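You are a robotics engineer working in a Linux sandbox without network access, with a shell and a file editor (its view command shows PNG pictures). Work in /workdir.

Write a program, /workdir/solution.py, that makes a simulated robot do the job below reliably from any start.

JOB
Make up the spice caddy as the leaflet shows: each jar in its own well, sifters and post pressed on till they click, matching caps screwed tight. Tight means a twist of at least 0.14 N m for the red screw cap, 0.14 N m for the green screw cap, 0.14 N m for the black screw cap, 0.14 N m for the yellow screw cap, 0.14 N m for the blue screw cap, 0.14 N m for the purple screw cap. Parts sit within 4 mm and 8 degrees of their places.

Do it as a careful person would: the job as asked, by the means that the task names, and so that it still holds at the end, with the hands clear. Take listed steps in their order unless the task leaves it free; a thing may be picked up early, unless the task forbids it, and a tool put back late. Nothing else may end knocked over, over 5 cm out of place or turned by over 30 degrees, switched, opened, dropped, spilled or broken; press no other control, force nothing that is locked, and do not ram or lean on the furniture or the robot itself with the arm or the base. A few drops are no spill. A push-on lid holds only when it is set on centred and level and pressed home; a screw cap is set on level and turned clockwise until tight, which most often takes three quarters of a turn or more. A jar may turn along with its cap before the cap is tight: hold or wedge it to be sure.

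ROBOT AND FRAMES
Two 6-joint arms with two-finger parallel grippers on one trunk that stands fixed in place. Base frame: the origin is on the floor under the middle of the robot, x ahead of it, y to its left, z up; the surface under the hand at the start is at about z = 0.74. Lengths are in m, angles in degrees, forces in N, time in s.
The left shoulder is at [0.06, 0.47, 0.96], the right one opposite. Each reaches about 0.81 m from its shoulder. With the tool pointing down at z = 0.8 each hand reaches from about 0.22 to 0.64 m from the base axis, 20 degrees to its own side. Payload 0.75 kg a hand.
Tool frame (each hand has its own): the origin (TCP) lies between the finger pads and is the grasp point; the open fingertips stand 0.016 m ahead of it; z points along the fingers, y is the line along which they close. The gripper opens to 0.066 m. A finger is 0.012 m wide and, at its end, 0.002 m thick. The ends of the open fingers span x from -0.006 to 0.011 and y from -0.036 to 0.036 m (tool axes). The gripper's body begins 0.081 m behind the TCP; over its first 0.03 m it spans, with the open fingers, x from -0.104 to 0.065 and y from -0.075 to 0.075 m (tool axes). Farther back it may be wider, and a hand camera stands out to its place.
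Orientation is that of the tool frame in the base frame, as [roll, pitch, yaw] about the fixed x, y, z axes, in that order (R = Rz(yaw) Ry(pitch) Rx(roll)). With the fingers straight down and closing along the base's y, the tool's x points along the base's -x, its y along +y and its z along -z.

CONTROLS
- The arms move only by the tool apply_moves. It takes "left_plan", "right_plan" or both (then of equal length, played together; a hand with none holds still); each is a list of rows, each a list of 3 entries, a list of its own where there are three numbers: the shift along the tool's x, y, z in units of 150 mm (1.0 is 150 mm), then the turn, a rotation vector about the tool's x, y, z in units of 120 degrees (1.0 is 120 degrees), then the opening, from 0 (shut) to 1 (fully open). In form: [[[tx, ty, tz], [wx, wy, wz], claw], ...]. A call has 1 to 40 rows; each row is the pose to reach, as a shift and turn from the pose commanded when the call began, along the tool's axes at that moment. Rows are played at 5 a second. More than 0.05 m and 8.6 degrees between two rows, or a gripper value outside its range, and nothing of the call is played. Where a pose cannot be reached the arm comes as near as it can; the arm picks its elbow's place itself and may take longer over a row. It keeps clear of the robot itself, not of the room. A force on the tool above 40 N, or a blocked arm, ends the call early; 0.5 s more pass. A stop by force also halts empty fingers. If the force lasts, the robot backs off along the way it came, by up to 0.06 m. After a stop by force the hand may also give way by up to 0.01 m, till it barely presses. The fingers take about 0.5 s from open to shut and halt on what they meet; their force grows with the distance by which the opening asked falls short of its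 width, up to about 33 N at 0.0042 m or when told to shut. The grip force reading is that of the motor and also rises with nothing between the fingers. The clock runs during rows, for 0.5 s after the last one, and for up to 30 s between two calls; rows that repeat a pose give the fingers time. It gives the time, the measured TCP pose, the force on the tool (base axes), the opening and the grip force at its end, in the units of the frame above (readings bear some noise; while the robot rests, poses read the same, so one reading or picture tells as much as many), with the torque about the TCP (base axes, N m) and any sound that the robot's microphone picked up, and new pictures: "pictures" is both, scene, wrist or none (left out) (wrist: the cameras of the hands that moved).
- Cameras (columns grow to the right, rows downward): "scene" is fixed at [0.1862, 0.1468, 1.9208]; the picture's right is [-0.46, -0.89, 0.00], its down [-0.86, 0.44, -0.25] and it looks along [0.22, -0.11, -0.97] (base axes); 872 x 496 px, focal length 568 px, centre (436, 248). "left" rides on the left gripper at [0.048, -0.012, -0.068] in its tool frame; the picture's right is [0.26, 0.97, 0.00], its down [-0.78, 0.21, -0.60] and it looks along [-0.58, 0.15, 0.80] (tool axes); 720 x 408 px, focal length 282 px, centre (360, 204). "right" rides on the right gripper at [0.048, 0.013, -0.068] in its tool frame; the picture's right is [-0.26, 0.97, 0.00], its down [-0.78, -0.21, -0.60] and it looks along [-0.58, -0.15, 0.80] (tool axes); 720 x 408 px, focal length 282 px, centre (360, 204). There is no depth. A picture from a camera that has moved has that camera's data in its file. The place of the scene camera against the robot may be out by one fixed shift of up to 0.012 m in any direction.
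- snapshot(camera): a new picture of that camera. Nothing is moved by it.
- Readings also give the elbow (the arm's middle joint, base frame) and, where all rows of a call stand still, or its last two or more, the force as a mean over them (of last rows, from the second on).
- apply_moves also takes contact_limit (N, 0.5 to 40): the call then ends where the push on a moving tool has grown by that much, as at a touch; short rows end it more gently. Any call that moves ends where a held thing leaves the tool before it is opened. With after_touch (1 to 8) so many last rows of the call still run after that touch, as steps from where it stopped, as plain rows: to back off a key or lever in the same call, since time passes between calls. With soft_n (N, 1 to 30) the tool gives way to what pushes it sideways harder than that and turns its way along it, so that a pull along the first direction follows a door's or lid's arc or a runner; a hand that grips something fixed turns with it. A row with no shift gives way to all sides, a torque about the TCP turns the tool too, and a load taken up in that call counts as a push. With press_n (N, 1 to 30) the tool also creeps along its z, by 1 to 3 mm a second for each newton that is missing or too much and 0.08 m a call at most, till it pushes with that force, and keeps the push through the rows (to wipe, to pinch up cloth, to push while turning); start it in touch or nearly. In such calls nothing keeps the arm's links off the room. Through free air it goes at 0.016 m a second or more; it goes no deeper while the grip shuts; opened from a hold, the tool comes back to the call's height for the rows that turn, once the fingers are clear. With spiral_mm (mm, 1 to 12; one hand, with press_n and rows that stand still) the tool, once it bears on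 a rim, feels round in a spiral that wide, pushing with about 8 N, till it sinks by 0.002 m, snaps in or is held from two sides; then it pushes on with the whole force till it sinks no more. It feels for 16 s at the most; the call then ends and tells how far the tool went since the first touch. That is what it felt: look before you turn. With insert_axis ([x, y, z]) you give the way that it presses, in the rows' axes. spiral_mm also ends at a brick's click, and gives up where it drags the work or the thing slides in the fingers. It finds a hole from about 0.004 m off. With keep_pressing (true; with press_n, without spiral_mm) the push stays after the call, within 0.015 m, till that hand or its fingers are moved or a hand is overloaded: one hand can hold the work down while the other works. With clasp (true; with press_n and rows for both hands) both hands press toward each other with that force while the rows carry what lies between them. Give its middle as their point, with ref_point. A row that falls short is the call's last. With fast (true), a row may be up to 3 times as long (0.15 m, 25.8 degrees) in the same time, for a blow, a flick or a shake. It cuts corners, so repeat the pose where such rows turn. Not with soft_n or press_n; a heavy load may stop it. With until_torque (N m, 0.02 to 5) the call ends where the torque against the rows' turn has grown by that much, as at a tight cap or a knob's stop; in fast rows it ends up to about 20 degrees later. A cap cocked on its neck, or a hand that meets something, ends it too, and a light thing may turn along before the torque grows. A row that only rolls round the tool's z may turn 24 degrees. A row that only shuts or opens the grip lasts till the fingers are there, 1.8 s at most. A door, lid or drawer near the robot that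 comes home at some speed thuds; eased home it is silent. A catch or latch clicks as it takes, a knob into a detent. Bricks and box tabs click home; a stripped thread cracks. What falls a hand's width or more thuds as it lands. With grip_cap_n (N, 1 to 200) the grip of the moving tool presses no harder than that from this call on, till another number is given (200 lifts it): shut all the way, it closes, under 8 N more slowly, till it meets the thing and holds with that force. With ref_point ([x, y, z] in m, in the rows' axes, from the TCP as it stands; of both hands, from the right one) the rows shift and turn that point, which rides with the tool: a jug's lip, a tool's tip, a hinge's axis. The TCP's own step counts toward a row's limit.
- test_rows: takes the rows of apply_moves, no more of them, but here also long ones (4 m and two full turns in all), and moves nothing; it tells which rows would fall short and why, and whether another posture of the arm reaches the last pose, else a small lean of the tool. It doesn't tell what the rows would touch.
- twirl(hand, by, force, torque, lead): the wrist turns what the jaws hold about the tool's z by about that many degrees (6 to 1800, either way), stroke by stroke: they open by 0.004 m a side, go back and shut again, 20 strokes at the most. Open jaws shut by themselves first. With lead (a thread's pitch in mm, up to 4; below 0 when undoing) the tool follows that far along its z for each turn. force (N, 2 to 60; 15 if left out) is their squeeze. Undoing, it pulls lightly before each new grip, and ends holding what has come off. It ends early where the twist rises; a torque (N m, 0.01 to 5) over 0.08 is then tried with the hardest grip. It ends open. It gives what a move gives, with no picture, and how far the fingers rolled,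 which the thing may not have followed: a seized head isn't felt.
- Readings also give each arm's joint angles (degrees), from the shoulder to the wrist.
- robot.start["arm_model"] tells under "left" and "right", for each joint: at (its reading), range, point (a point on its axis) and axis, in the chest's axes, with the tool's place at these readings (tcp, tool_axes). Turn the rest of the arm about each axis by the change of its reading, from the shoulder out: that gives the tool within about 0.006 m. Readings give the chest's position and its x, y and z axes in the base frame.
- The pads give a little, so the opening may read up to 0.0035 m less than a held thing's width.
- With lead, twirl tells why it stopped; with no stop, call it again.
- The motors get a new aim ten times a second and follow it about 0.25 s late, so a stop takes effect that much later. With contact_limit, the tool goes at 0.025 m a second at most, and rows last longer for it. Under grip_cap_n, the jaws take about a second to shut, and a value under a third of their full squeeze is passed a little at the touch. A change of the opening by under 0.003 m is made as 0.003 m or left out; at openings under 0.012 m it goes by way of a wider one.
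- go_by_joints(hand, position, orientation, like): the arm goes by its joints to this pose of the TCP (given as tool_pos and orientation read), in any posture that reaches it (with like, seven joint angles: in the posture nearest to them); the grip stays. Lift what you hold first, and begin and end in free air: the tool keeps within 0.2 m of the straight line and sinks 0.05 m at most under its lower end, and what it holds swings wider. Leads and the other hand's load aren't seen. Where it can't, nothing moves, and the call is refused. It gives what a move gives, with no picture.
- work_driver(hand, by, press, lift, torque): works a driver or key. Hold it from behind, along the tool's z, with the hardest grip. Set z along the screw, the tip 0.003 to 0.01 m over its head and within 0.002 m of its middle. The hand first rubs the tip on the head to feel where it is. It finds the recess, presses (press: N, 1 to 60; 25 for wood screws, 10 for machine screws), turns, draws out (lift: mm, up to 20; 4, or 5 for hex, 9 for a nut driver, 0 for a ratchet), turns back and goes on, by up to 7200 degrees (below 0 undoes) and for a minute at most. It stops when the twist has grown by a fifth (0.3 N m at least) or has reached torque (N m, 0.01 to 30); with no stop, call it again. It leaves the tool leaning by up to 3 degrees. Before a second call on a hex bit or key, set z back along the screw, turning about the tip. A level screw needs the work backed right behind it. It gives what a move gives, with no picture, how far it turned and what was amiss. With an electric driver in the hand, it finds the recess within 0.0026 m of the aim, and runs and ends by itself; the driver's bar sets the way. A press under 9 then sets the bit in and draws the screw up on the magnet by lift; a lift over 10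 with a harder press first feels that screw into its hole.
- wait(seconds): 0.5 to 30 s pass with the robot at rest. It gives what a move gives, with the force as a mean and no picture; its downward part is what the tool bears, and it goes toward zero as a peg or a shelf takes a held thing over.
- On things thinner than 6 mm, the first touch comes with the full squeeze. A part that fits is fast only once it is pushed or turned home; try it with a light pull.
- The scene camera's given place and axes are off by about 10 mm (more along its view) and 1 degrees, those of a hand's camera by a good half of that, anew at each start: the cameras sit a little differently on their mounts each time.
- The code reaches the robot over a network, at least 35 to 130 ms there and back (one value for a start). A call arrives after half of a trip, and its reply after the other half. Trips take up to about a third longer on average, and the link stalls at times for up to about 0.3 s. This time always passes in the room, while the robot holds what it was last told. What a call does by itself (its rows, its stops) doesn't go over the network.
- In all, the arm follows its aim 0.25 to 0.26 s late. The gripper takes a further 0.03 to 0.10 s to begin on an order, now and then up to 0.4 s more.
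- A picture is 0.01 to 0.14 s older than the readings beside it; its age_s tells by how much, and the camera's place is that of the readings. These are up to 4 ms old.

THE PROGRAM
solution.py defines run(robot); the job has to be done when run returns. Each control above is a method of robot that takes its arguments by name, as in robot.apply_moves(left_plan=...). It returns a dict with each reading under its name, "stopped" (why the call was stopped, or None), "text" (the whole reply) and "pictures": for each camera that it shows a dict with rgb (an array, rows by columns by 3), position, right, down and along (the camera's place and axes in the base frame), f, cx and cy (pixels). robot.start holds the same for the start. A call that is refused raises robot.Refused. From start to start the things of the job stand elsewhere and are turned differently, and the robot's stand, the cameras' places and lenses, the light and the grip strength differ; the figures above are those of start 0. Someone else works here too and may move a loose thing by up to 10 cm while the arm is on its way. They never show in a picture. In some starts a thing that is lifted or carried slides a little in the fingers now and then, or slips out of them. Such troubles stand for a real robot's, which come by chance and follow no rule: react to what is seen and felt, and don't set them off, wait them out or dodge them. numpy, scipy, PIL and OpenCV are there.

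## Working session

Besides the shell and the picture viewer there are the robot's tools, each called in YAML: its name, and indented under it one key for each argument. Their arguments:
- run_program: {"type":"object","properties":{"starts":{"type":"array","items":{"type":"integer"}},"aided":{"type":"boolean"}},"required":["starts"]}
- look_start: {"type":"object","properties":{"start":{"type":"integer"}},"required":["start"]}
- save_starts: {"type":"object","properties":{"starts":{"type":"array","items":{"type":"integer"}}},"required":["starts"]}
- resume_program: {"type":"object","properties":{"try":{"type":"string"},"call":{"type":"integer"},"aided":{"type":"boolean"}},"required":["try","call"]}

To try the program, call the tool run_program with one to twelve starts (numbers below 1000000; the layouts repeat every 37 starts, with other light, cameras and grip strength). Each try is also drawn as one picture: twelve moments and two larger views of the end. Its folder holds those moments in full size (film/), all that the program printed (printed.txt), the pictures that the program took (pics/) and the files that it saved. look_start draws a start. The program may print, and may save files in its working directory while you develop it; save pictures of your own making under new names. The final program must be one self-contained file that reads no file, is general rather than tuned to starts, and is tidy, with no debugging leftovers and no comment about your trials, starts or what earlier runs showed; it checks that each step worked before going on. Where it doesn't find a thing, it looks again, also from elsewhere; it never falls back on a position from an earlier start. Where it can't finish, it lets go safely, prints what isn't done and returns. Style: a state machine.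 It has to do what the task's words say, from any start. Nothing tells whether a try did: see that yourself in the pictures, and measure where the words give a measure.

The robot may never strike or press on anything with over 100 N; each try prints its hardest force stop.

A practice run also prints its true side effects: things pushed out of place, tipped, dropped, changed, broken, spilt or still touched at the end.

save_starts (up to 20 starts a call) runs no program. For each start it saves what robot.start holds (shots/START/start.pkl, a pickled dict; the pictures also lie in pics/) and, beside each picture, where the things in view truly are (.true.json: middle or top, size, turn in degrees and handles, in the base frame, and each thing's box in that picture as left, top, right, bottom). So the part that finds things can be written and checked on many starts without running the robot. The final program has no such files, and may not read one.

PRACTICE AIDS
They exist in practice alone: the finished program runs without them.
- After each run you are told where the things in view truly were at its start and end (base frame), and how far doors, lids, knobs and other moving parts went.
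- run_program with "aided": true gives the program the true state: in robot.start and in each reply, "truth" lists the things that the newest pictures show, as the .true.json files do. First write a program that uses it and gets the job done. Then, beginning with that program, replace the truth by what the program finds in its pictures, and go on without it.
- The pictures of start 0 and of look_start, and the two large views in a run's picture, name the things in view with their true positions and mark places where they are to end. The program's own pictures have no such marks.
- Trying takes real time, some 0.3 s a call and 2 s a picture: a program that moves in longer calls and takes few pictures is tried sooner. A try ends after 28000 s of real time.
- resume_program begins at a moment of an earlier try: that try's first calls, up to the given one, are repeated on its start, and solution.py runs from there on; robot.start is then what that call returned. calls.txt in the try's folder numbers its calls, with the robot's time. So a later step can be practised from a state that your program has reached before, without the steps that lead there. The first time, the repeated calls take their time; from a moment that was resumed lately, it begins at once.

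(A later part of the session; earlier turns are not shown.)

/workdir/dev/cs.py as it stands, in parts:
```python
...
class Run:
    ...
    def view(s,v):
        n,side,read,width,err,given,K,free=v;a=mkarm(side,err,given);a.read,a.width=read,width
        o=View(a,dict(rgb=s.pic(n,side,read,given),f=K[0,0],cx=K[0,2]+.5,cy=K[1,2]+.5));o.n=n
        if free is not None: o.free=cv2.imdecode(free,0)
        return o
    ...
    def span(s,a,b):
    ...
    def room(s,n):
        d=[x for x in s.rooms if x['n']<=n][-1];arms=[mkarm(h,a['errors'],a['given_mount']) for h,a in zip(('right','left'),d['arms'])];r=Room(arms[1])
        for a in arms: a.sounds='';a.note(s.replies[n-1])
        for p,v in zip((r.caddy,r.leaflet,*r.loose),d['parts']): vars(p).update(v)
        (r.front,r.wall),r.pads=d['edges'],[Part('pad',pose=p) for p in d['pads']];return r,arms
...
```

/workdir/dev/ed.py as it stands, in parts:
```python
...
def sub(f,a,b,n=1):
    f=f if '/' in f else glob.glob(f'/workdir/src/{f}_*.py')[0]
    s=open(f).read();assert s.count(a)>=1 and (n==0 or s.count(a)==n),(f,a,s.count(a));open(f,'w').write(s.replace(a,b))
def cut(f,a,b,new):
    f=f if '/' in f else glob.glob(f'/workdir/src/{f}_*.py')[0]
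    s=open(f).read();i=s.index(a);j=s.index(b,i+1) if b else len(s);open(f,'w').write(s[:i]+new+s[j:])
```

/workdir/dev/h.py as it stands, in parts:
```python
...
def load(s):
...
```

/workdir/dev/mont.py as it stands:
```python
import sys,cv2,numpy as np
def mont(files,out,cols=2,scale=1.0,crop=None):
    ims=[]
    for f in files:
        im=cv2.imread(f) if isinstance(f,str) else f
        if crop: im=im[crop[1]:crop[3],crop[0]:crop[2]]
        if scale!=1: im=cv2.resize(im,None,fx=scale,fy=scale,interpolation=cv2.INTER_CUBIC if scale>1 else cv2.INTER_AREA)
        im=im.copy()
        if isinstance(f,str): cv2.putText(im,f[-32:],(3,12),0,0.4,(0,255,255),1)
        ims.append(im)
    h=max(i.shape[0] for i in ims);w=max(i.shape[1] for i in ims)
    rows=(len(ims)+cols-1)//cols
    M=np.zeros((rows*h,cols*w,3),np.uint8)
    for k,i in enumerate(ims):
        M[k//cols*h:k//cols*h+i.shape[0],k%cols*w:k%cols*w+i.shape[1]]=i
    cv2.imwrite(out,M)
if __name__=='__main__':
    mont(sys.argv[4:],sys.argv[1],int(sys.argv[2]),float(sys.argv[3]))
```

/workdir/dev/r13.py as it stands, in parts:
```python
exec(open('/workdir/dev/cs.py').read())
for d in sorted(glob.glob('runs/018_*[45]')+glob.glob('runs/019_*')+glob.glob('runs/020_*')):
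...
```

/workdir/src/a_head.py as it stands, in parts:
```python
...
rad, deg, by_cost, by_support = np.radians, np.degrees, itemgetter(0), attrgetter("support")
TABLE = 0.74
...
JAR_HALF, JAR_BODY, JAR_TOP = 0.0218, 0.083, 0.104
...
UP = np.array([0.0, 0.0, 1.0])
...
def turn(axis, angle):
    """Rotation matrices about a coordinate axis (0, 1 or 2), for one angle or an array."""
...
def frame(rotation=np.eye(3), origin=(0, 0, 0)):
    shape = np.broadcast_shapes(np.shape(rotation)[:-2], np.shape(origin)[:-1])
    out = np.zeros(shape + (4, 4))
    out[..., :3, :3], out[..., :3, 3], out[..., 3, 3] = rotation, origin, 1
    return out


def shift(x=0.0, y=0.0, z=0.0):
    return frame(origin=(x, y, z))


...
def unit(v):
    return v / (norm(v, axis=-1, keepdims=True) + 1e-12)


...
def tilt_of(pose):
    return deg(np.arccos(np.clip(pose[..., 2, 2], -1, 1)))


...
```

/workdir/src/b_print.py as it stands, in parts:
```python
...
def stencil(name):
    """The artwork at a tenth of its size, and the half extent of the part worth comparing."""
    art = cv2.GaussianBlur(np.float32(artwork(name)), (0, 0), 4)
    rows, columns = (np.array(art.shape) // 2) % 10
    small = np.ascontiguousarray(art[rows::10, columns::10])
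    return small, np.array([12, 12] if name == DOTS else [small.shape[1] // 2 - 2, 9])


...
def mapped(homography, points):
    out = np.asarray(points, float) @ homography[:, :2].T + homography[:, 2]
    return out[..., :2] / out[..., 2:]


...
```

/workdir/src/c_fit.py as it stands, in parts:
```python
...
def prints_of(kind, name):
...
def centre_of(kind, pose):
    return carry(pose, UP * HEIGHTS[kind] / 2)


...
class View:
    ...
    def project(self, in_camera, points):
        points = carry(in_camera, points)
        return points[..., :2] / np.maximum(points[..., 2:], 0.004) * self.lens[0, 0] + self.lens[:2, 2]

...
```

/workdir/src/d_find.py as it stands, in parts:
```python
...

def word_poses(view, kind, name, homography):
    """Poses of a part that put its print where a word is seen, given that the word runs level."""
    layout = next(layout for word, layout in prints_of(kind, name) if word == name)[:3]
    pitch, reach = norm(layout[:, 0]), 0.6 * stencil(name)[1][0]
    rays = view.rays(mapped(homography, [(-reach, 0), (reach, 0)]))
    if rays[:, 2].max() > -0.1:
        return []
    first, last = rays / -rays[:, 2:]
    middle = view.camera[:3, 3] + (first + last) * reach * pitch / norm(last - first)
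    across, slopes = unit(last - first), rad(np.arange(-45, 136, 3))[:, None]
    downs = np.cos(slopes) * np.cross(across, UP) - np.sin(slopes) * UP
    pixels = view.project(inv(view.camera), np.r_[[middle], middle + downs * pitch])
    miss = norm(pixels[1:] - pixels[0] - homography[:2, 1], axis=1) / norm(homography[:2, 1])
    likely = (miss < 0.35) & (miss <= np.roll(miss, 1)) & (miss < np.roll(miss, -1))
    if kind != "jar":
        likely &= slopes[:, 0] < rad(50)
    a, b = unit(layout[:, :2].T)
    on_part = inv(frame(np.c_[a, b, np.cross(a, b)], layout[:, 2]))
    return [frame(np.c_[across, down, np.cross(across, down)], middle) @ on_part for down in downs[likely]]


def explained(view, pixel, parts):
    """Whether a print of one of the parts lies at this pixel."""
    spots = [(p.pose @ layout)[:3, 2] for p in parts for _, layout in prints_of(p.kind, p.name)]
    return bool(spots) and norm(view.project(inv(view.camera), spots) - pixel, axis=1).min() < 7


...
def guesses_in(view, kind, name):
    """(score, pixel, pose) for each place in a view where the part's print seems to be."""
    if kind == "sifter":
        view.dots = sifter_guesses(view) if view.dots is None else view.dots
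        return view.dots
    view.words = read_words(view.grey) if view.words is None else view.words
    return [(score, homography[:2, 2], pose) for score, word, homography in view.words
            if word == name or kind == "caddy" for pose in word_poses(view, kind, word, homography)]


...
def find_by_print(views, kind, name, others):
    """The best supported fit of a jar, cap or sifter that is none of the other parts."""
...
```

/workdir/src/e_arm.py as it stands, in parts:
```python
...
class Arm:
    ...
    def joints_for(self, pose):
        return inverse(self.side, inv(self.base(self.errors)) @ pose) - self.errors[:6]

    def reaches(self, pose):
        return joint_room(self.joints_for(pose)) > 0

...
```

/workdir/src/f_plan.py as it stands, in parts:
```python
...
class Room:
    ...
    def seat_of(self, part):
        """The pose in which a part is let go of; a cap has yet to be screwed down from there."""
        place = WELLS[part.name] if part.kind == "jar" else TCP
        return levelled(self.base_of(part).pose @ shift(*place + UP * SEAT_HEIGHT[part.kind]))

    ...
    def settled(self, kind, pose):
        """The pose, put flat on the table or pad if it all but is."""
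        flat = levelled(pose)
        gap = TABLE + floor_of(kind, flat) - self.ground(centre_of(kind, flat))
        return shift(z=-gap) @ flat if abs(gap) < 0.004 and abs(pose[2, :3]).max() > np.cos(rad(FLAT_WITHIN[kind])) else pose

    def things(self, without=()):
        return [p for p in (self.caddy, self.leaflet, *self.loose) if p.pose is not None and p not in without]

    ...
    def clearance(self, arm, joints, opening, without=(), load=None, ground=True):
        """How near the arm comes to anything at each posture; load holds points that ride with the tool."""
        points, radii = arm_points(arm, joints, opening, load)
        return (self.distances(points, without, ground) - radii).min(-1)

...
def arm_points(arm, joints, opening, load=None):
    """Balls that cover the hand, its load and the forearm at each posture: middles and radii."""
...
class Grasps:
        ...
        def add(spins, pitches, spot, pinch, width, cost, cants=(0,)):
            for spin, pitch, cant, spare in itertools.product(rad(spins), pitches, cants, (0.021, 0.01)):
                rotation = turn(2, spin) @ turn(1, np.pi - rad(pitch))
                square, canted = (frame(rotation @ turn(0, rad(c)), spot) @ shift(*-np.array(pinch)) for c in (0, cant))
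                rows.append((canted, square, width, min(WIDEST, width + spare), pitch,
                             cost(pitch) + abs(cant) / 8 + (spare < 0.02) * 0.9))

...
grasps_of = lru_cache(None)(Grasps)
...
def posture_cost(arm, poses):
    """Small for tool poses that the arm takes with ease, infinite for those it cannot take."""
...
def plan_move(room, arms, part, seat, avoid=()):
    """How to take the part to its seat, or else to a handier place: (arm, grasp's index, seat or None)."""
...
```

```bash
cd /workdir && cat src/f_plan.py
```

```text
# ---------------------------------------------------------------- the room

# Solids of each kind of thing: middle, half size and the radius of the upright edges.
SOLIDS = {
    "jar": [((0, 0, JAR_BODY / 2), (JAR_HALF, JAR_HALF, JAR_BODY / 2), .004), ((0, 0, .093), (.019, .019, .011), .019)],
    "sifter": [((0, 0, SIFTER_TOP / 2), (SIFTER_RADIUS, SIFTER_RADIUS, SIFTER_TOP / 2), SIFTER_RADIUS)],
    "cap": [((0, 0, CAP_TOP / 2), (CAP_RADIUS, CAP_RADIUS, CAP_TOP / 2), CAP_RADIUS)],
    "post": [((0, 0, .014), (.016, .016, .014), .016), ((0, 0, .07), (.009, .009, .05), .009),
             ((0, 0, .13), (.016, .016, .014), .016)],
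    "caddy": [((0, 0, CADDY_TOP / 2), (*CADDY_HALF, CADDY_TOP / 2), 0), ((0, 0, PIN_TOP / 2), (.006, .006, PIN_TOP / 2), 0)],
    "pad": [((0, 0, 0), (*PAD_HALF, PAD - 0.003), .012)],
    "leaflet": [((.12 + x / 2, 0, z / 2), (.12 - x / 2, LEAFLET_HALF[1] + .015, z / 2), 0)
                for z in (.03, .06, .09, .13, .18, .26) for x in [0.85 * (z - .03) * np.tan(LEAFLET_LEAN)]],
}
TALLEST = TABLE + PAD + JAR_TOP
SIGHT = 0.08
MOST_FAILURES, MOST_MOVES = 8, 10
SEAT_HEIGHT = {"jar": WELL_FLOOR, "sifter": 0.095, "cap": -0.006, "post": CADDY_TOP}
FLAT_WITHIN = {"jar": 5, "sifter": 10, "cap": 8, "post": 2}


def box_distance(points, middle, half, corner=0.0):
    beyond = abs(points - middle) - half + (corner, corner, 0)
    level = norm(np.maximum(beyond[..., :2], 0), axis=-1) + np.minimum(beyond[..., :2].max(-1), 0) - corner
    height = beyond[..., 2]
    return np.hypot(np.maximum(level, 0), np.maximum(height, 0)) + np.minimum(np.maximum(level, height), 0)


def distance_to(kind, points):
    return np.min([box_distance(points, *solid) for solid in SOLIDS[kind]], 0)


class Part:
    """A thing on the table; its pose is None while it is in a hand or not known.

    It is home once it has clicked or come tight, and done once that has been checked.
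    """

    def __init__(self, kind, name="", pose=None):
        self.kind, self.name, self.pose = kind, name, pose
        self.last_seen, self.home, self.done = None, False, False
        self.moves, self.failures, self.trouble = 0, 0, ""

    def __str__(self):
        return f"{self.name.lower()} {self.kind}".strip()

    @property
    def step(self):
        """The leaflet's step in which the part is fitted."""
        return 2 + (self.name in SPICES[3:]) if self.kind == "jar" else {"sifter": 4, "cap": 5, "post": 6}[self.kind]

    @property
    def given_up(self):
        return self.failures > MOST_FAILURES or self.moves > MOST_MOVES

    @property
    def centre(self):
        return centre_of(self.kind, self.pose)

    def lose(self):
        self.last_seen, self.pose = self.centre, None


class Room:
    """What is known of the table and the things on it."""

    def __init__(self, fitter):
        self.fitter, self.front, self.wall = fitter, 0.2, 0.59
        self.chance = np.random.default_rng(0)
        self.caddy, self.leaflet, self.pads = Part("caddy"), Part("leaflet", pose=shift(0.66, 0.08, TABLE)), []
        self.loose = [Part(kind, name) for kind in ("jar", "sifter", "cap") for name in SPICES] + [Part("post")]

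    def part(self, kind, name):
        return next(p for p in self.loose if (p.kind, p.name) == (kind, name))

    def base_of(self, part):
        """The thing that a part is fitted to."""
        below = {"sifter": "jar", "cap": "sifter"}.get(part.kind)
        return self.part(below, part.name) if below else self.caddy

    def seat_of(self, part):
        """The pose in which a part is let go of; a cap has yet to be screwed down from there."""
        place = WELLS[part.name] if part.kind == "jar" else TCP
        return levelled(self.base_of(part).pose @ shift(*place + UP * SEAT_HEIGHT[part.kind]))

    def on_caddy(self, part):
        return part.pose is not None and (abs(carry(inv(self.caddy.pose), part.centre)[:2]) < CADDY_HALF).all()

    def on_seat(self, part):
        """Whether the part is on its seat, though perhaps not yet home."""
        return part.done or (self.is_due(part) and tilt_of(part.pose) < 20
                             and norm((part.pose - self.seat_of(part))[:3, 3]) < 0.012)

    def is_due(self, part):
        return not part.done and not part.given_up and (self.base_of(part).done or self.base_of(part) is self.caddy)

    def move_caddy(self, pose):
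        for part in filter(self.on_caddy, self.loose):
            part.pose = pose @ inv(self.caddy.pose) @ part.pose
        self.caddy.pose = pose

    def settled(self, kind, pose):
        """The pose, put flat on the table or pad if it all but is."""
        flat = levelled(pose)
        gap = TABLE + floor_of(kind, flat) - self.ground(centre_of(kind, flat))
        return shift(z=-gap) @ flat if abs(gap) < 0.004 and abs(pose[2, :3]).max() > np.cos(rad(FLAT_WITHIN[kind])) else pose

    def things(self, without=()):
        return [p for p in (self.caddy, self.leaflet, *self.loose) if p.pose is not None and p not in without]

    def distances(self, points, without=(), ground=True):
        """From each point to the nearest obstacle, up to SIGHT. The table may be all but touched."""
        x, y, z = np.moveaxis(points, -1, 0)
        fixed = [np.full(x.shape, SIGHT), self.wall + 0.004 - y,
                 box_distance(points, (self.front, self.wall, 1.015), (0.265, 0.052, 0.02)),
                 box_distance(points, (0, 0, 0), (0.175, 1, 0.845)),
                 *(box_distance(points, shoulder, (0.07, 0.07, 0.12), 0.07) for shoulder in SHOULDERS.values()),
                 np.maximum(y - self.wall + TABLE_WIDTH + 0.05, z - TALLEST)]
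        nearest = np.min(fixed + [z - TABLE + 0.003] * ground, 0)
        for thing in self.things(without) + self.pads * ground:
            size = SIGHT + max(norm(np.abs(middle) + half) for middle, half, _ in SOLIDS[thing.kind])
            near = (abs(x - thing.pose[0, 3]) < size) & (abs(y - thing.pose[1, 3]) < size) & (z < thing.pose[2, 3] + size)
            if near.any():
                nearest[near] = np.minimum(nearest[near], distance_to(thing.kind, carry(inv(thing.pose), points[near])))
        return nearest

    def clearance(self, arm, joints, opening, without=(), load=None, ground=True):
        """How near the arm comes to anything at each posture; load holds points that ride with the tool."""
        points, radii = arm_points(arm, joints, opening, load)
        return (self.distances(points, without, ground) - radii).min(-1)

    def ground(self, points, near=0.0):
        """The height of the table or pad under points."""
        under = [distance_to("pad", carry(inv(pad.pose), points) * (1, 1, 0)) < near for pad in self.pads]
        return TABLE + PAD * np.any(under + [np.zeros(points.shape[:-1], bool)], 0)


@lru_cache(None)
def hand_model(wedging):
    """Points on the hand (tool frame), how each goes along y with the opening, and their radii.

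    Fingers that may wedge a neighbour aside count as being as thin as their tips.
    """
    sections = np.array(FINGER_SECTIONS)[::-1]
    sections[:, 3] = np.maximum(sections[:, 3] - 0.014 * wedging, sections[-1, 3])
    finger = []
    for z in (.016, .009, .001, -.008, -.018, -.029, -.041, -.055, -.069):
        low, high, thick = (np.interp(z, sections[:, 0], sections[:, k]) for k in (1, 2, 3))
        finger += [(low, 0, z), (high, 0, z), (low, .7 * thick, z), (high, .7 * thick, z), ((low + high) / 2, thick, z)]
    rim = grid(np.linspace(-1, 1, 5), np.linspace(-1, 1, 5), (0,))
    rim = rim[abs(rim).max(1) == 1]
    body = np.r_[grid((-.026, .026), np.linspace(-.06, .06, 9), (-.081,)),
                 grid(np.linspace(-.026, .026, 5), (-.075, .075), (-.081, -.104)),
                 rim * (.013, .036, 0) + (.053, 0, -.066), grid((.067,), (-.036, 0, .036), (-.095,)),
                 rim * (.021, .023, 0) + (-.083, 0, -.098), grid((-.104,), (-.023, 0, .023), (-.137,))]
    wrist = grid((0,), (0,), (-.125, -.16, -.2))
    counts = [len(finger), len(finger), len(body), len(wrist)]
    return (np.r_[finger, np.multiply(finger, (1, -1, 1)), body, wrist],
            np.repeat([0.5, -0.5, 0, 0], counts)[:, None] * (0, 1, 0), np.repeat([0, 0, 0, 0.036], counts))


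def arm_points(arm, joints, opening, load=None):
    """Balls that cover the hand, its load and the forearm at each posture: middles and radii."""
    points, spread, radii = hand_model(arm.wedging)
    poses = arm.tool_at(joints)
    wrist, elbow = carry(poses, -UP * HAND)[:, None], elbow_of(arm.side, joints)[:, None]
    groups = [carry(poses, points + spread * np.reshape(opening, (-1, 1, 1))),
              wrist + (elbow - wrist) * np.linspace(0.15, 1, 6)[:, None],
              carry(poses, np.zeros((0, 3)) if load is None else load)]
    return np.concatenate(groups, 1), np.r_[radii, np.full(6, 0.034), np.zeros(groups[2].shape[1])]


def load_of(arm):
    return carry(arm.in_hand, hull_of(arm.held.kind)) if arm.held else None


def route(room, arm, goal, lowest=0.0):
    """A clear path of joint readings to the goal's, no higher than it needs to be, or None."""
    ends, load, opening = np.array([arm.read, goal]), load_of(arm), max(arm.width, arm.claw * WIDEST)
    poses, at_ends = arm.tool_at(ends), room.clearance(arm, ends, opening, load=load)

    def climb(pose, height):
        top = arm.within_reach(shift(z=max(0, height - pose[2, 3])) @ pose)
        return arm.joints_for(between(pose, top, 4)[1:])

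    def judged(vias):
        """How much clearance the path through the vias lacks, whether it is safe, and the path."""
        path = in_steps(np.r_[ends[:1], np.clip(vias, JOINT_LOW, JOINT_HIGH), ends[1:]], rad(1))
        marks = carry(arm.tool_at(path), grid((-.1, .1), (0,), (0, .05)))
        travel = norm(np.diff(marks, axis=0), axis=2).max(1)
        samples = resampled(np.c_[path, np.r_[0, np.cumsum(travel)]], travel / 0.015)
        gone, clear = samples[:, 6], room.clearance(arm, samples[:, :6], opening, load=load)
        needed = np.minimum(0.022, np.minimum(at_ends[0] + gone * 0.1, at_ends[1] + gone[::-1] * 0.1) - 0.005)
        lack = np.maximum(0, needed - clear)
        return (lack ** 2).sum(), lack.max() < 0.014 and clear.min() > min(0.004, *at_ends) - 0.002, path, vias

    best = (np.inf,)
    heights = np.arange(max(poses[:, 2, 3].min(), lowest), 1.1, 0.03)
    for tucked, height in itertools.product((False, True), np.r_[heights, 1.1]):
        rise, fall = climb(poses[0], height), climb(poses[1], height)[::-1]
        middle = (rise[-1] + fall[0]) / 2
        if tucked:
            middle[1:5] = inverse(arm.side, frame(pointing(0), np.r_[arm.shoulder[:2] + (0.36, 0), height]))[1:5]
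        best = min(best, judged(np.r_[rise, [middle], fall]), key=by_cost)
        if best[0] == 0:
            break
    for _ in range(250):
        if best[0] < 0.003 ** 2:
            break
        bump = np.exp(-0.5 * ((np.arange(7) - room.chance.integers(7)) / room.chance.uniform(0.3, 1.5)) ** 2)
        best = min(best, judged(best[3] + np.outer(bump, room.chance.normal(0, rad([3, 3, 3, 7, 6, 10])))), key=by_cost)
    if best[0]:  #D
        D("route margin", round(best[0] ** .5, 4), best[1], _, at_ends.round(3), poses[:, :3, 3].round(2).tolist())  #D
    return best[2] if best[1] else None


# ---------------------------------------------------------------- grasps and places

class Grasps:
    """The ways to hold one kind of part: tool poses in its frame, openings and costs."""

    def __init__(self, kind):
        rows = []

        def add(spins, pitches, spot, pinch, width, cost, cants=(0,)):
            for spin, pitch, cant, spare in itertools.product(rad(spins), pitches, cants, (0.021, 0.01)):
                rotation = turn(2, spin) @ turn(1, np.pi - rad(pitch))
                square, canted = (frame(rotation @ turn(0, rad(c)), spot) @ shift(*-np.array(pinch)) for c in (0, cant))
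                rows.append((canted, square, width, min(WIDEST, width + spare), pitch,
                             cost(pitch) + abs(cant) / 8 + (spare < 0.02) * 0.9))

        all_round, square_on = np.arange(0, 360, 15), np.arange(0, 360, 90)
        leans = np.array([0, 10, -10, 20, -20, 30, -30, 39, -39, 46, -46])
        if kind == "jar":
            def awkward(pitch):
                return abs(pitch) / 40 + 2.5 * (-65 < pitch < 0)
            add(square_on, np.arange(-30, 31, 15), UP * 0.072, (-0.005, 0, 0), 2 * JAR_HALF, awkward)
            add(square_on, np.r_[-135:-29:15, 30:136:15], UP * 0.058, TCP, 2 * JAR_HALF, awkward, (0, 12, -12))
            add(square_on, (-135, -120, -90, 90, 120, 135), UP * 0.024, TCP, 2 * JAR_HALF, lambda p: 7, (0, 12, -12))
        elif kind == "sifter":
            add(all_round, leans, UP * 0.0075, (0.0025, 0, 0.0112), 2 * SIFTER_RADIUS, lambda p: (p / 25) ** 2)
        elif kind == "cap":
            add(all_round, leans, UP * 0.015, (0.001, 0, 0.004), 2 * CAP_RADIUS, lambda p: (p / 25) ** 2)
        elif kind == "post":
            pitches = np.r_[-120:-14:15, 0:121:15]
            add(all_round, pitches, UP * 0.13, (0.001, 0, 0.004), 0.032, lambda p: abs(p) / 90 + 0.5 * (p < 0))
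            for height, depth in itertools.product((0.05, 0.072), (0.003, 0.011)):
                add(all_round, pitches[abs(pitches) >= 60], UP * height, (0.002, 0, depth), 0.016, lambda p: 1 + 80 * depth)
        else:
            add((90, 270), leans, (-0.04, -0.046, CADDY_TOP - 0.001), TCP, 0.035, lambda p: (p / 30) ** 2)
        self.poses, self.squared, self.widths, self.openings, self.pitches, self.costs = map(np.array, zip(*rows))


grasps_of = lru_cache(None)(Grasps)
BACK_OFF = {"jar": 0.065, "sifter": 0.04, "cap": 0.05, "post": 0.05, "caddy": 0.05}
SINK = {"jar": CADDY_TOP - WELL_FLOOR, "sifter": 0.009, "cap": 0.018, "post": PIN_TOP - CADDY_TOP, "caddy": 0.0}
HOVER = {"jar": 0.045, "sifter": 0.025, "cap": 0.034, "post": 0.115, "caddy": 0.012}
FITTING_PITCHES = {"jar": (0, 45), "sifter": (-30, 30), "cap": (-30, 30), "post": (-15, 15), "caddy": (-90, 90)}


def posture_cost(arm, poses):
    """Small for tool poses that the arm takes with ease, infinite for those it cannot take."""
    joints = arm.joints_for(poses)
    spare, lean = deg(joint_room(joints)), 180 - tilt_of(poses)
    cost = np.maximum(0, 1 - spare / 12) + (np.maximum(0, lean - 35) / 25) ** 2 + (joints[..., 3] / 2.5) ** 2
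    cost += sum(2 * np.exp(-(norm(joints - posture, axis=-1) / rad(35)) ** 2) for posture in arm.shunned[-4:])
    return np.where((spare > 2) & (lean < 68), cost + 0.1 * abs(joints[..., 5]), np.inf)


def crowding_cost(room, arm, poses, backs, openings, without):
    """The cost of coming near things on the straight ways between tool poses and poses farther back."""
    clear = np.min([room.clearance(arm, arm.joints_for(poses + (backs - poses) * t), openings, without, ground=False)
                    for t in (0, 0.3, 0.65, 1)], 0)
    points, radii = arm_points(arm, arm.joints_for(poses), openings)
    above = (points[..., 2] - radii - room.ground(points, 0.005)).min(1)
    under_sill = np.clip((points[..., 1].max(1) - room.wall + 0.07) / 0.03, 0, 1.5)
    cost = (np.maximum(0, 0.016 - clear) / 0.007) ** 2 + (np.maximum(0, 0.002 - above) / 0.003) ** 2 + under_sill
    return np.where((clear > 0.002) & (above > -0.001), cost, np.inf)


def best_of(room, arm, holds, goals, prices, rise, without):
    """The cheapest pair of a hold and a goal for a part, to be set down from rise above it."""
    poses = goals[None] @ holds[0][:, None]
    costs = holds[2][:, None] + prices + posture_cost(arm, poses)
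    costs[~arm.reaches(shift(z=rise) @ poses)] = np.inf
    order, best = cheapest(costs.ravel(), 1200), (np.inf, 0, None)
    for start in range(0, len(order), 100):
        i, j = np.unravel_index(order[start:start + 100], costs.shape)
        if costs[i[0], j[0]] >= best[0] - 0.1:
            break
        backs = shift(z=0.05) @ poses[i, j], poses[i, j] @ shift(z=-0.05)
        total = costs[i, j] + np.maximum(*(crowding_cost(room, arm, poses[i, j], back, holds[1][i] + 0.01, without)
                                           for back in backs))
        if total.min() < best[0]:
            best = total.min(), i[total.argmin()], goals[j[total.argmin()]]
    return best


def best_place(room, arm, part, holds, seat, avoid=()):
    """The cheapest way to put a part on its seat, or else down: (cost, hold's index, the part's pose).

    holds are tool poses in the part's frame, with the widths and the costs of these grips.
    """
    if seat is not None:
        goals = spun(seat, {"jar": 4, "caddy": 1}.get(part.kind, 24))
        beneath = [p for p in room.loose if p.done and p.name == part.name]
        return best_of(room, arm, holds, goals, 0, HOVER[part.kind] - 0.004, [part] + beneath)
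    best = (np.inf, 0, None)
    for places in (standing_places, lying_places) if part.kind in ("jar", "post") else (standing_places,):
        if best[0] > 8:
            best = min(best, best_of(room, arm, holds, *places(room, arm, part, avoid), 0.012, [part]), key=by_cost)
    return best


def usable_grasps(room, arm, part, pose, among=slice(None)):
    """The indices and costs of the best grasps by which the arm can take the part at this pose."""
    grasps = grasps_of(part.kind)
    poses = pose @ grasps.poses
    backs = poses @ shift(z=-BACK_OFF[part.kind])
    costs = np.where(arm.reaches(backs), grasps.costs + posture_cost(arm, poses), np.inf)
    chosen = cheapest(costs, len(costs))[among]
    for some in np.array_split(chosen, len(chosen) // 150 + 1) if len(chosen) else ():
        costs[some] += crowding_cost(room, arm, poses[some], backs[some], grasps.openings[some], [part])
    chosen = chosen[cheapest(costs[chosen], 80)]
    return chosen, costs[chosen]


def wedging_grasps(room, arm, part):
    arm.wedging = True
    found = usable_grasps(room, arm, part, part.pose)
    arm.wedging = False
    return found


def spun(poses, count):
    return (poses[..., None, :, :] @ frame(turn(2, np.arange(count) * 2 * np.pi / count))).reshape(-1, 4, 4)


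def free_places(room, part, places, avoid):
    """The cost of the clutter round each pose of a part; infinite where it cannot rest."""
    core = carry(places, np.outer(np.linspace(0.15, 0.85, 3), UP) * HEIGHTS[part.kind])
    around = (core[:, :, None] + turn(2, np.arange(8) * np.pi / 4)[:, :, 0] * 0.034).reshape(len(core), -1, 3)
    free = np.min([room.distances(core, [part], ground=False)]
                  + [distance_to("caddy", carry(inv(pose), core)) - 0.015 for pose in avoid], 0).min(1)
    good = (free > 0.038) & (np.ptp(room.ground(around), axis=1) == 0) & (around[..., 0].min(1) > room.front)
    away = norm(core[:, 1] - part.last_seen, axis=1)
    return np.where(good, 40 * (SIGHT - free) + 0.5 * away + part.moves * (away < 0.05), np.inf)


def cheapest(costs, count):
    return np.argsort(costs)[:min(count, np.isfinite(costs).sum())]


def table_spots(room, arm):
    spots = grid(np.arange(room.front + 0.04, 0.68, 0.02), np.arange(-0.4, room.wall - 0.085, 0.02), (TABLE,))
    spots = spots[norm((spots - arm.shoulder)[:, :2], axis=1) < 0.7]
    return np.c_[spots[:, :2], room.ground(spots)]


def standing_places(room, arm, part, avoid):
    """Free, level places from which the fitting hand can take the part upright: poses and costs."""
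    places = frame(origin=table_spots(room, arm))
    radius = norm((places[:, :3, 3] - room.fitter.shoulder)[:, :2], axis=1)
    costs = (3 + free_places(room, part, places, avoid) + np.clip(12 * (radius - 0.5), 0, 3)
             + 20 * np.maximum(0, 0.33 - radius) + np.where((radius < 0.64) | (len(avoid) > 0), 0, np.inf))
    chosen, turns = cheapest(costs, 60)[::3], 16
    places, costs = spun(places[chosen], turns).reshape(-1, turns, 4, 4), costs[chosen, None] + np.zeros(turns)
    distinct = turns // 4 if part.kind == "jar" else 1
    for i, k in np.ndindex(len(places), distinct):
        taking = usable_grasps(room, room.fitter, part, places[i, k], slice(0, 120 // distinct, 5 - distinct))[1]
        costs[i, k::distinct] += taking.min(initial=3 if len(avoid) else 12)
    return places.reshape(-1, 4, 4), costs.ravel()


def lying_places(room, arm, part, avoid):
    """Free places to lay the part down, best so that the fitting hand can take it slantwise by its top."""
    lying = frame(turn(1, -np.pi / 2), UP * hull_of(part.kind)[:, 0].max()) @ shift(z=-HEIGHTS[part.kind] / 2)
    grasps, spots, count = grasps_of(part.kind), table_spots(room, arm), 4 if part.kind == "jar" else 24
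    from_above = (lying @ grasps.poses)[:, 2, 2] < 0.001 - np.sin(rad(grasps.pitches))
    poses, prices = [], []
    for heading in rad(np.arange(0, 360, 30)):
        places = frame(turn(2, heading), spots) @ lying
        clutter = free_places(room, part, places, avoid)
        places, clutter = places[np.isfinite(clutter)], clutter[np.isfinite(clutter)]
        for pitch, price in ((45, 6), (75, 13), (105, 18)):
            tools = places @ grasps.poses[np.where(from_above & (grasps.pitches == pitch), grasps.costs, np.inf).argmin()]
            backs = tools @ shift(z=-BACK_OFF[part.kind])
            costs = price + clutter + posture_cost(room.fitter, np.array([tools, backs])).mean(0)
            some = cheapest(costs, 30)
            if len(some):
                costs = costs[some] + crowding_cost(room, room.fitter, tools[some], backs[some], 0.054, [part])
                poses += list(spun(places[some[cheapest(costs, 5)]], count))
                prices += list(np.repeat(costs[cheapest(costs, 5)], count))
    return np.reshape(poses, (-1, 4, 4)), np.array(prices)


def plan_move(room, arms, part, seat, avoid=()):
    """How to take the part to its seat, or else to a handier place: (arm, grasp's index, seat or None)."""
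    grasps, plans = grasps_of(part.kind), []
    usable = [(arm, *usable_grasps(room, arm, part, part.pose)) for arm in arms]
    if part.failures and not any(len(chosen) for _, chosen, _ in usable):
        usable = [(arm, *wedging_grasps(room, arm, part)) for arm in arms]
    for to_seat in (True, False) if seat is not None else (False,):
        for arm, chosen, costs in (u for u in usable if len(u[1])):
            if to_seat:
                pitches = grasps.pitches[chosen]
                costs = np.where(pitches == np.clip(pitches, *FITTING_PITCHES[part.kind]), costs, np.inf)
            cost, i, _ = best_place(room, arm, part, (grasps.squared[chosen], grasps.widths[chosen], costs),
                                    seat if to_seat else None, avoid)
            if np.isfinite(cost):
                plans.append((cost, arm, chosen[i], seat if to_seat else None))
        if part.kind == "caddy" or (plans and (part.moves or min(plan[0] for plan in plans) < 4)):
            break
    D("plans", str(part), [(round(float(c), 1), a.side, int(grasps.pitches[g]), s is not None) for c, a, g, s in plans])  #D
    return min(plans, key=by_cost)[1:] if plans else None


def well_reach(poses):
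    """For caddy poses, the distance from the left shoulder to the farthest well."""
    return norm((carry(poses, list(WELLS.values())) - SHOULDERS["left"])[..., :2], axis=-1).max(-1)


WELL_REACH = 0.583


def caddy_berth(room):
    """Where to slide the caddy so that the left hand can point straight down at every well."""
    start, best = room.caddy.pose, (np.inf, None)
    yaw = yaw_of(start)
    options = grid(np.arange(room.front + 0.09, 0.56, 0.005), np.arange(-0.02, 0.26, 0.005),
                   yaw + np.clip(-np.pi / 2 - yaw, -rad(20), rad(20)) * np.array([0, 0.5, 1]))
    poses = frame(turn(2, options[:, 2]), np.c_[options[:, :2], np.full(len(options), TABLE)])
    rims = carry(poses, hull_of("caddy")[::2] * (1, 1, 0))
    gaps = np.min([distance_to("pad", carry(inv(pad.pose), rims)).min(1) for pad in room.pads]
                  + [rims[..., 0].min(1) - room.front + 0.005], 0)
    costs = (10 * norm(poses[:, :3, 3] - start[:3, 3], axis=1) + abs(options[:, 2] - yaw) + 150 * np.maximum(0, 0.016 - gaps)
             + 150 * np.maximum(0, well_reach(poses) - WELL_REACH + 0.012))
    costs[(gaps < 0.002) | (well_reach(poses) > WELL_REACH)] = np.inf
    for k in np.argsort(costs)[:min(150, np.isfinite(costs).sum())]:
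        cost = costs[k] + 0.4 * len(in_the_way(room, poses[k]))
        if cost < best[0]:
            best = cost, poses[k]
    return best[1]


def in_the_way(room, berth):
    """The loose parts that lie on the caddy, or that it would meet on its way to the berth."""
    track, parts = inv(between(room.caddy.pose, berth, 8)), []
    for part in room.loose:
        if part.pose is not None and not room.on_seat(part):
            gaps = distance_to("caddy", carry(track @ part.pose, hull_of(part.kind)) * (1, 1, 0) + UP * 0.02).min(1)
            if gaps.min() < np.clip(gaps[0] - 0.002, 0.004, 0.014):
                parts.append(part)
    return parts
```

```bash
cd /workdir && cat dev/ed.py && python3 - <<'E'
from dev.ed import *
cut('d','def word_poses','def explained','''def word_poses(view, kind, name, homography, level):
    """Poses of a part that put its print where a word is seen, given the print's direction that runs level."""
    layout = next(layout for word, layout in prints_of(kind, name) if word == name)[:3] @ turn(2, level)
    homography, pitch, reach = homography @ turn(2, level), norm(layout[:, 0]), 0.6 * stencil(name)[1][0]
    rays = view.rays(mapped(homography, [(-reach, 0), (reach, 0)]))
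    if rays[:, 2].max() > -0.1:
        return []
    first, last = rays / -rays[:, 2:]
    middle = view.camera[:3, 3] + (first + last) * reach * pitch / norm(last - first)
    across, slopes = unit(last - first), rad(np.arange(-45, 136, 3))[:, None]
    downs = np.cos(slopes) * np.cross(across, UP) - np.sin(slopes) * UP
    pixels = view.project(inv(view.camera), np.r_[[middle], middle + downs * pitch])
    miss = norm(pixels[1:] - pixels[0] - homography[:2, 1], axis=1) / norm(homography[:2, 1])
    likely = (miss < 0.35) & (miss <= np.roll(miss, 1)) & (miss < np.roll(miss, -1))
    if kind != "jar":
        likely &= slopes[:, 0] < rad(50)
    a, b = unit(layout[:, :2].T)
    on_part = inv(frame(np.c_[a, b, np.cross(a, b)], layout[:, 2]))
    return [frame(np.c_[across, down, np.cross(across, down)], middle) @ on_part for down in downs[likely]]


''')
sub('d','''    return [(score, homography[:2, 2], pose) for score, word, homography in view.words
            if word == name or kind == "caddy" for pose in word_poses(view, kind, word, homography)]''',
'''    return [(score - (level > 0), homography[:2, 2], pose)
            for score, word, homography in view.words if word == name or kind == "caddy"
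            for level in rad(range(0, 360, 360 if kind == "caddy" else 45))
            for pose in word_poses(view, kind, word, homography, level)]''')
E
sed -n 1,30p src/d_find.py
cat > dev/r14.py <<'E'
exec(open('/workdir/dev/cs.py').read())
for d,a,b in (('021_start124',1,80),('021_start124',1,110)):
    R=Run(d);n=R.rooms[1]['n'];V=R.span(a,b);room,arms=R.room(n)
    for v in V: guesses_in(v,'jar','ONION')
    for p in room.loose:
        if p.kind not in('jar','cap'): continue
        old=p.pose;p.pose=None;t=time.time()
        f=find_by_print(V,p.kind,p.name,[q for q in room.things() if q.kind!='leaflet']);p.pose=old
        print(p,f and ('p%.1f o%.2f w%d t%d'%(f.prints,f.outline,f.witnesses,tilt_of(f.pose)),centre_of(p.kind,f.pose).round(3),f.pose[2,:3].round(2)),'%.1fs'%(time.time()-t))
E
python3 dev/r14.py
```

```text
import glob
def sub(f,a,b,n=1):
    f=f if '/' in f else glob.glob(f'/workdir/src/{f}_*.py')[0]
    s=open(f).read();assert s.count(a)>=1 and (n==0 or s.count(a)==n),(f,a,s.count(a));open(f,'w').write(s.replace(a,b))
def cut(f,a,b,new):
    f=f if '/' in f else glob.glob(f'/workdir/src/{f}_*.py')[0]
    s=open(f).read();i=s.index(a);j=s.index(b,i+1) if b else len(s);open(f,'w').write(s[:i]+new+s[j:])
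# ---------------------------------------------------------------- finding parts

def word_poses(view, kind, name, homography, level):
    """Poses of a part that put its print where a word is seen, given the print's direction that runs level."""
    layout = next(layout for word, layout in prints_of(kind, name) if word == name)[:3] @ turn(2, level)
    homography, pitch, reach = homography @ turn(2, level), norm(layout[:, 0]), 0.6 * stencil(name)[1][0]
    rays = view.rays(mapped(homography, [(-reach, 0), (reach, 0)]))
    if rays[:, 2].max() > -0.1:
        return []
    first, last = rays / -rays[:, 2:]
    middle = view.camera[:3, 3] + (first + last) * reach * pitch / norm(last - first)
    across, slopes = unit(last - first), rad(np.arange(-45, 136, 3))[:, None]
    downs = np.cos(slopes) * np.cross(across, UP) - np.sin(slopes) * UP
    pixels = view.project(inv(view.camera), np.r_[[middle], middle + downs * pitch])
    miss = norm(pixels[1:] - pixels[0] - homography[:2, 1], axis=1) / norm(homography[:2, 1])
    likely = (miss < 0.35) & (miss <= np.roll(miss, 1)) & (miss < np.roll(miss, -1))
    if kind != "jar":
        likely &= slopes[:, 0] < rad(50)
    a, b = unit(layout[:, :2].T)
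    on_part = inv(frame(np.c_[a, b, np.cross(a, b)], layout[:, 2]))
    return [frame(np.c_[across, down, np.cross(across, down)], middle) @ on_part for down in downs[likely]]


def explained(view, pixel, parts):
    """Whether a print of one of the parts lies at this pixel."""
    spots = [(p.pose @ layout)[:3, 2] for p in parts for _, layout in prints_of(p.kind, p.name)]
    return bool(spots) and norm(view.project(inv(view.camera), spots) - pixel, axis=1).min() < 7


def level_map(view, middle, pitch, half):
onion jar ('p2.5 o0.87 w6 t90', array([0.764, 0.341, 0.77 ]), array([-0.71, -0.71, -0.01])) 0.1s
salt jar ('p13.0 o0.83 w12 t0', array([0.588, 0.273, 0.803]), array([-0., -0.,  1.])) 0.3s
mustard jar ('p2.0 o0.73 w7 t0', array([0.555, 0.421, 0.803]), array([ 0.  , -0.02,  1.  ])) 0.3s
pepper jar ('p3.2 o0.70 w8 t1', array([0.357, 0.432, 0.803]), array([-0.02,  0.01,  1.  ])) 0.2s
thyme jar ('p3.0 o0.70 w5 t0', array([0.391, 0.156, 0.792]), array([-0.  ,  0.01,  1.  ])) 0.5s
paprika jar ('p2.5 o0.70 w4 t0', array([0.39 , 0.223, 0.793]), array([-0., -0.,  1.])) 0.2s
onion cap ('p1.7 o0.71 w7 t6', array([ 0.384, -0.447,  0.753]), array([-0.03, -0.12,  0.99])) 0.3s
salt cap ('p5.9 o0.90 w12 t1', array([ 0.725, -0.385,  0.753]), array([-0.02,  0.01,  1.  ])) 0.2s
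mustard cap ('p5.6 o0.90 w11 t1', array([ 0.547, -0.371,  0.763]), array([-0.01,  0.03,  1.  ])) 0.3s
pepper cap ('p2.8 o0.86 w10 t1', array([ 0.65 , -0.445,  0.753]), array([ 0.  , -0.02,  1.  ])) 0.2s
thyme cap ('p5.5 o0.89 w11 t0', array([ 0.368, -0.15 ,  0.753]), array([-0.01, -0.01,  1.  ])) 0.3s
paprika cap None 0.6s
onion jar ('p3.5 o0.78 w9 t90', array([0.765, 0.342, 0.77 ]), array([ 0.71, -0.7 , -0.01])) 0.3s
salt jar ('p19.0 o0.85 w18 t0', array([0.588, 0.273, 0.803]), array([ 0., -0.,  1.])) 0.3s
mustard jar ('p4.0 o0.78 w11 t0', array([0.555, 0.421, 0.803]), array([-0.  ,  0.01,  1.  ])) 0.3s
pepper jar ('p7.8 o0.65 w12 t0', array([0.357, 0.432, 0.803]), array([-0.01,  0.01,  1.  ])) 0.4s
thyme jar ('p4.0 o0.73 w7 t0', array([0.391, 0.156, 0.792]), array([-0.01, -0.  ,  1.  ])) 0.5s
paprika jar ('p4.5 o0.65 w7 t1', array([0.39 , 0.223, 0.792]), array([ 0.02, -0.01,  1.  ])) 0.2s
onion cap ('p4.4 o0.94 w11 t1', array([ 0.384, -0.448,  0.753]), array([-0.02, -0.01,  1.  ])) 0.8s
salt cap ('p6.8 o0.91 w14 t1', array([ 0.725, -0.385,  0.753]), array([-0.01,  0.01,  1.  ])) 0.2s
mustard cap ('p6.4 o0.88 w15 t1', array([ 0.547, -0.371,  0.763]), array([-0.01,  0.02,  1.  ])) 0.3s
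pepper cap ('p3.6 o0.85 w14 t1', array([ 0.65 , -0.445,  0.753]), array([ 0.  , -0.02,  1.  ])) 0.2s
thyme cap ('p7.4 o0.88 w18 t1', array([ 0.368, -0.15 ,  0.753]), array([-0.02, -0.01,  1.  ])) 0.3s
paprika cap ('p2.9 o0.86 w19 t25', array([ 0.678, -0.236,  0.761]), array([-0.27,  0.33,  0.9 ])) 0.3s
```

```bash
cd /workdir; cat dev/r4.py; cat > dev/r15.py <<'E'
exec(open('/workdir/dev/cs.py').read())
R=Run('021_start124');V=R.span(1,110);print([r['n'] for r in R.rooms][:14])
room,arms=R.room(R.rooms[10]['n']);p=room.loose[0]
f=find_by_print(V,p.kind,p.name,[q for q in room.things() if q.kind!='leaflet']);p.pose=room.settled('jar',f.pose);p.failures=0;p.last_seen=p.centre
print(p.pose.round(3),room.leaflet.pose.round(3),room.caddy.pose[:3,3])
for fl in (0,1):
    p.failures=fl;pl=plan_move(room,arms,p,room.seat_of(p));print(pl and (pl[0].side,pl[1],grasps_of('jar').pitches[pl[1]]))
g=grasps_of('jar');arm=arms[1];poses=p.pose@g.poses;backs=poses@shift(z=-.065)
pc=posture_cost(arm,poses);ok=np.isfinite(pc)&arm.reaches(backs)
for i in np.where(ok)[0]:
    pts,rr=arm_points(arm,arm.joints_for(poses[i:i+1]),g.openings[i:i+1])
    print(i,g.pitches[i],g.openings[i].round(3),'lean %.0f'%(180-tilt_of(poses[i])),'above %.4f'%(pts[...,2]-rr-TABLE).min(),'clear',room.clearance(arm,arm.joints_for(poses[i:i+1]),g.openings[i:i+1],[p],ground=False).round(3))
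E
python3 dev/r15.py
```

```text
"""python3 dev/r4.py RUNDIR CALL KIND NAME [r] : why no grasp"""
exec(open('/workdir/dev/cs.py').read())
d,n,k,nm=sys.argv[1:5]
R=Run(d);room,arms=R.room(int(n));p=room.part(k,nm);arm=arms['r' not in sys.argv[5:]];G=grasps_of(k);print(p.centre.round(3),'r',norm((p.centre-arm.shoulder)[:2]).round(3),p.pose[:3,:3].round(2).tolist())
P=p.pose@G.poses;B=P@shift(z=-BACK_OFF[k]);c=np.where(arm.reaches(B),G.costs+posture_cost(arm,P),np.inf);ch=cheapest(c,200);print(np.isfinite(c).sum(),[x[:5] for x in usable_grasps(room,arm,p,p.pose)]);out=[]
for i in ch:
    q=arm.joints_for(P[[i]]);pts,r=arm_points(arm,q,G.openings[i]);d=room.distances(pts,[p],False)-r;j=d.argmin()
    out.append((-d.min(),i,G.pitches[i],G.openings[i].round(3),c[i].round(1),'clear',d.min().round(4),carry(inv(P[i]),pts[0,j]).round(3),'above',(pts[...,2]-r-room.ground(pts,.005)).min().round(4)))
for o in sorted(out)[:6]: print(*o[1:])
[0, 80, 112, 145, 177, 202, 239, 247, 273, 297, 344, 385, 429, 473]Traceback (most recent call last):
  File "/workdir/dev/r15.py", line 4, in <module>
    f=find_by_print(V,p.kind,p.name,[q for q in room.things() if q.kind!='leaflet']);p.pose=room.settled('jar',f.pose);p.failures=0;p.last_seen=p.centre
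                                                                                                               ^^^^^^
AttributeError: 'NoneType' object has no attribute 'pose'
```

View /workdir/runs/021_start124/film.png

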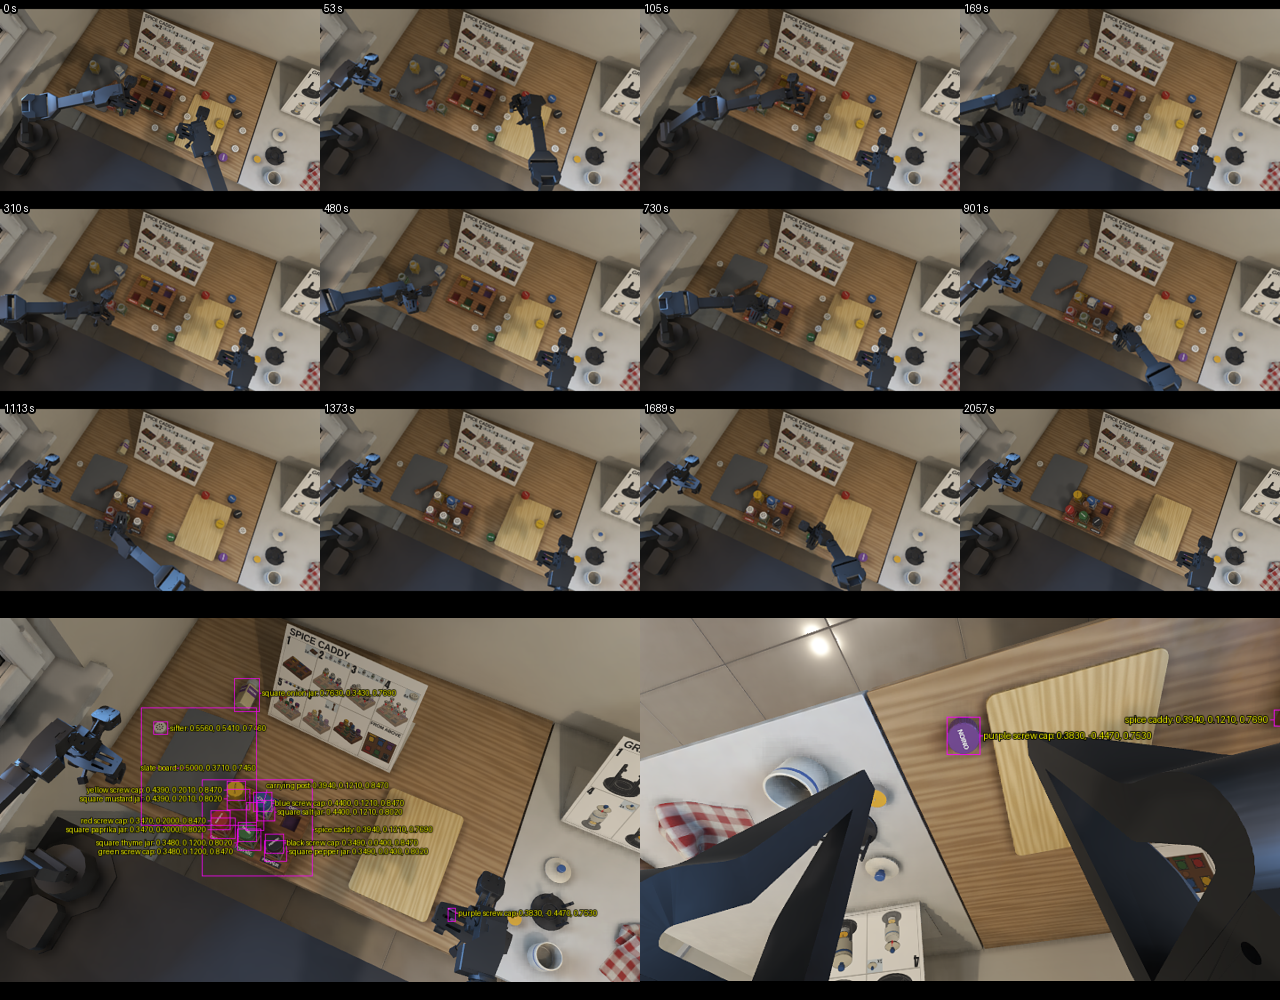

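```bash
cd /workdir && sed -i "s/for q in room.things() if q.kind!='leaflet'\]);p.pose=room/for q in R.room(80)[0].things() if q.kind!='leaflet']);p.pose=room/" dev/r15.py && python3 dev/r15.py; python3 - <<'E'
import pickle
x=pickle.load(open('/workdir/runs/021_start124/dump.pkl','rb'))
for r in x['replies'][:110]:
    for t in r.get('truth',[]):
        if 'onion jar' in t['name']: T=t
print(T)
E
```

```text
[0, 80, 112, 145, 177, 202, 239, 247, 273, 297, 344, 385, 429, 473]
[[ 0.043  0.035  0.998  0.713]
 [-0.7   -0.712  0.055  0.339]
 [ 0.712 -0.702 -0.006  0.77 ]
 [ 0.     0.     0.     1.   ]] [[ 0.999  0.052  0.     0.72 ]
 [-0.052  0.999  0.     0.048]
 [ 0.     0.     1.     0.74 ]
 [ 0.     0.     0.     1.   ]] [0.3960175  0.11932957 0.74033882]
None
None
230 135 0.065 lean 50 above -0.0047 clear [0.03]
231 135 0.054 lean 50 above -0.0014 clear [0.03]
484 120 0.065 lean 52 above -0.0070 clear [0.033]
485 120 0.054 lean 52 above -0.0031 clear [0.033]
488 120 0.065 lean 42 above -0.0043 clear [0.03]
489 120 0.054 lean 42 above -0.0011 clear [0.034]
490 135 0.065 lean 60 above -0.0064 clear [-0.011]
491 135 0.054 lean 60 above -0.0025 clear [-0.011]
532 -135 0.065 lean 60 above -0.0045 clear [-0.011]
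533 -135 0.054 lean 60 above -0.0005 clear [-0.011]
538 -120 0.065 lean 52 above -0.0056 clear [0.005]
539 -120 0.054 lean 52 above -0.0017 clear [0.005]
{'name': 'square onion jar', 'centre': [0.763, 0.343, 0.769], 'size': [0.044, 0.044, 0.104], 'yaw': -87.0, 'tilt': 90, 'foot_top_z': [0.739, 0.8]}
```

```bash
cd /workdir && python3 - <<'E'
from dev.ed import *
sub('f','''            add(square_on, (-135, -120, -90, 90, 120, 135), UP * 0.024,''','''            add(square_on, np.arange(45, 136, 15), UP * 0.058, UP * 0.009, 2 * JAR_HALF, lambda p: 4 + p / 40)
            add(square_on, (-135, -120, -90, 90, 120, 135), UP * 0.024,''')
E
python3 dev/r15.py | tail -20
```

```text
 [ 0.     0.     0.     1.   ]] [[ 0.999  0.052  0.     0.72 ]
 [-0.052  0.999  0.     0.048]
 [ 0.     0.     1.     0.74 ]
 [ 0.     0.     0.     1.   ]] [0.3960175  0.11932957 0.74033882]
('left', np.int64(451), np.int64(135))
('left', np.int64(451), np.int64(135))
230 135 0.065 lean 50 above -0.0047 clear [0.03]
231 135 0.054 lean 50 above -0.0014 clear [0.03]
450 135 0.065 lean 60 above -0.0021 clear [0.011]
451 135 0.054 lean 60 above 0.0018 clear [0.011]
540 120 0.065 lean 52 above -0.0070 clear [0.033]
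541 120 0.054 lean 52 above -0.0031 clear [0.033]
544 120 0.065 lean 42 above -0.0043 clear [0.03]
545 120 0.054 lean 42 above -0.0011 clear [0.034]
546 135 0.065 lean 60 above -0.0064 clear [-0.011]
547 135 0.054 lean 60 above -0.0025 clear [-0.011]
588 -135 0.065 lean 60 above -0.0045 clear [-0.011]
589 -135 0.054 lean 60 above -0.0005 clear [-0.011]
594 -120 0.065 lean 52 above -0.0056 clear [0.005]
595 -120 0.054 lean 52 above -0.0017 clear [0.005]
```

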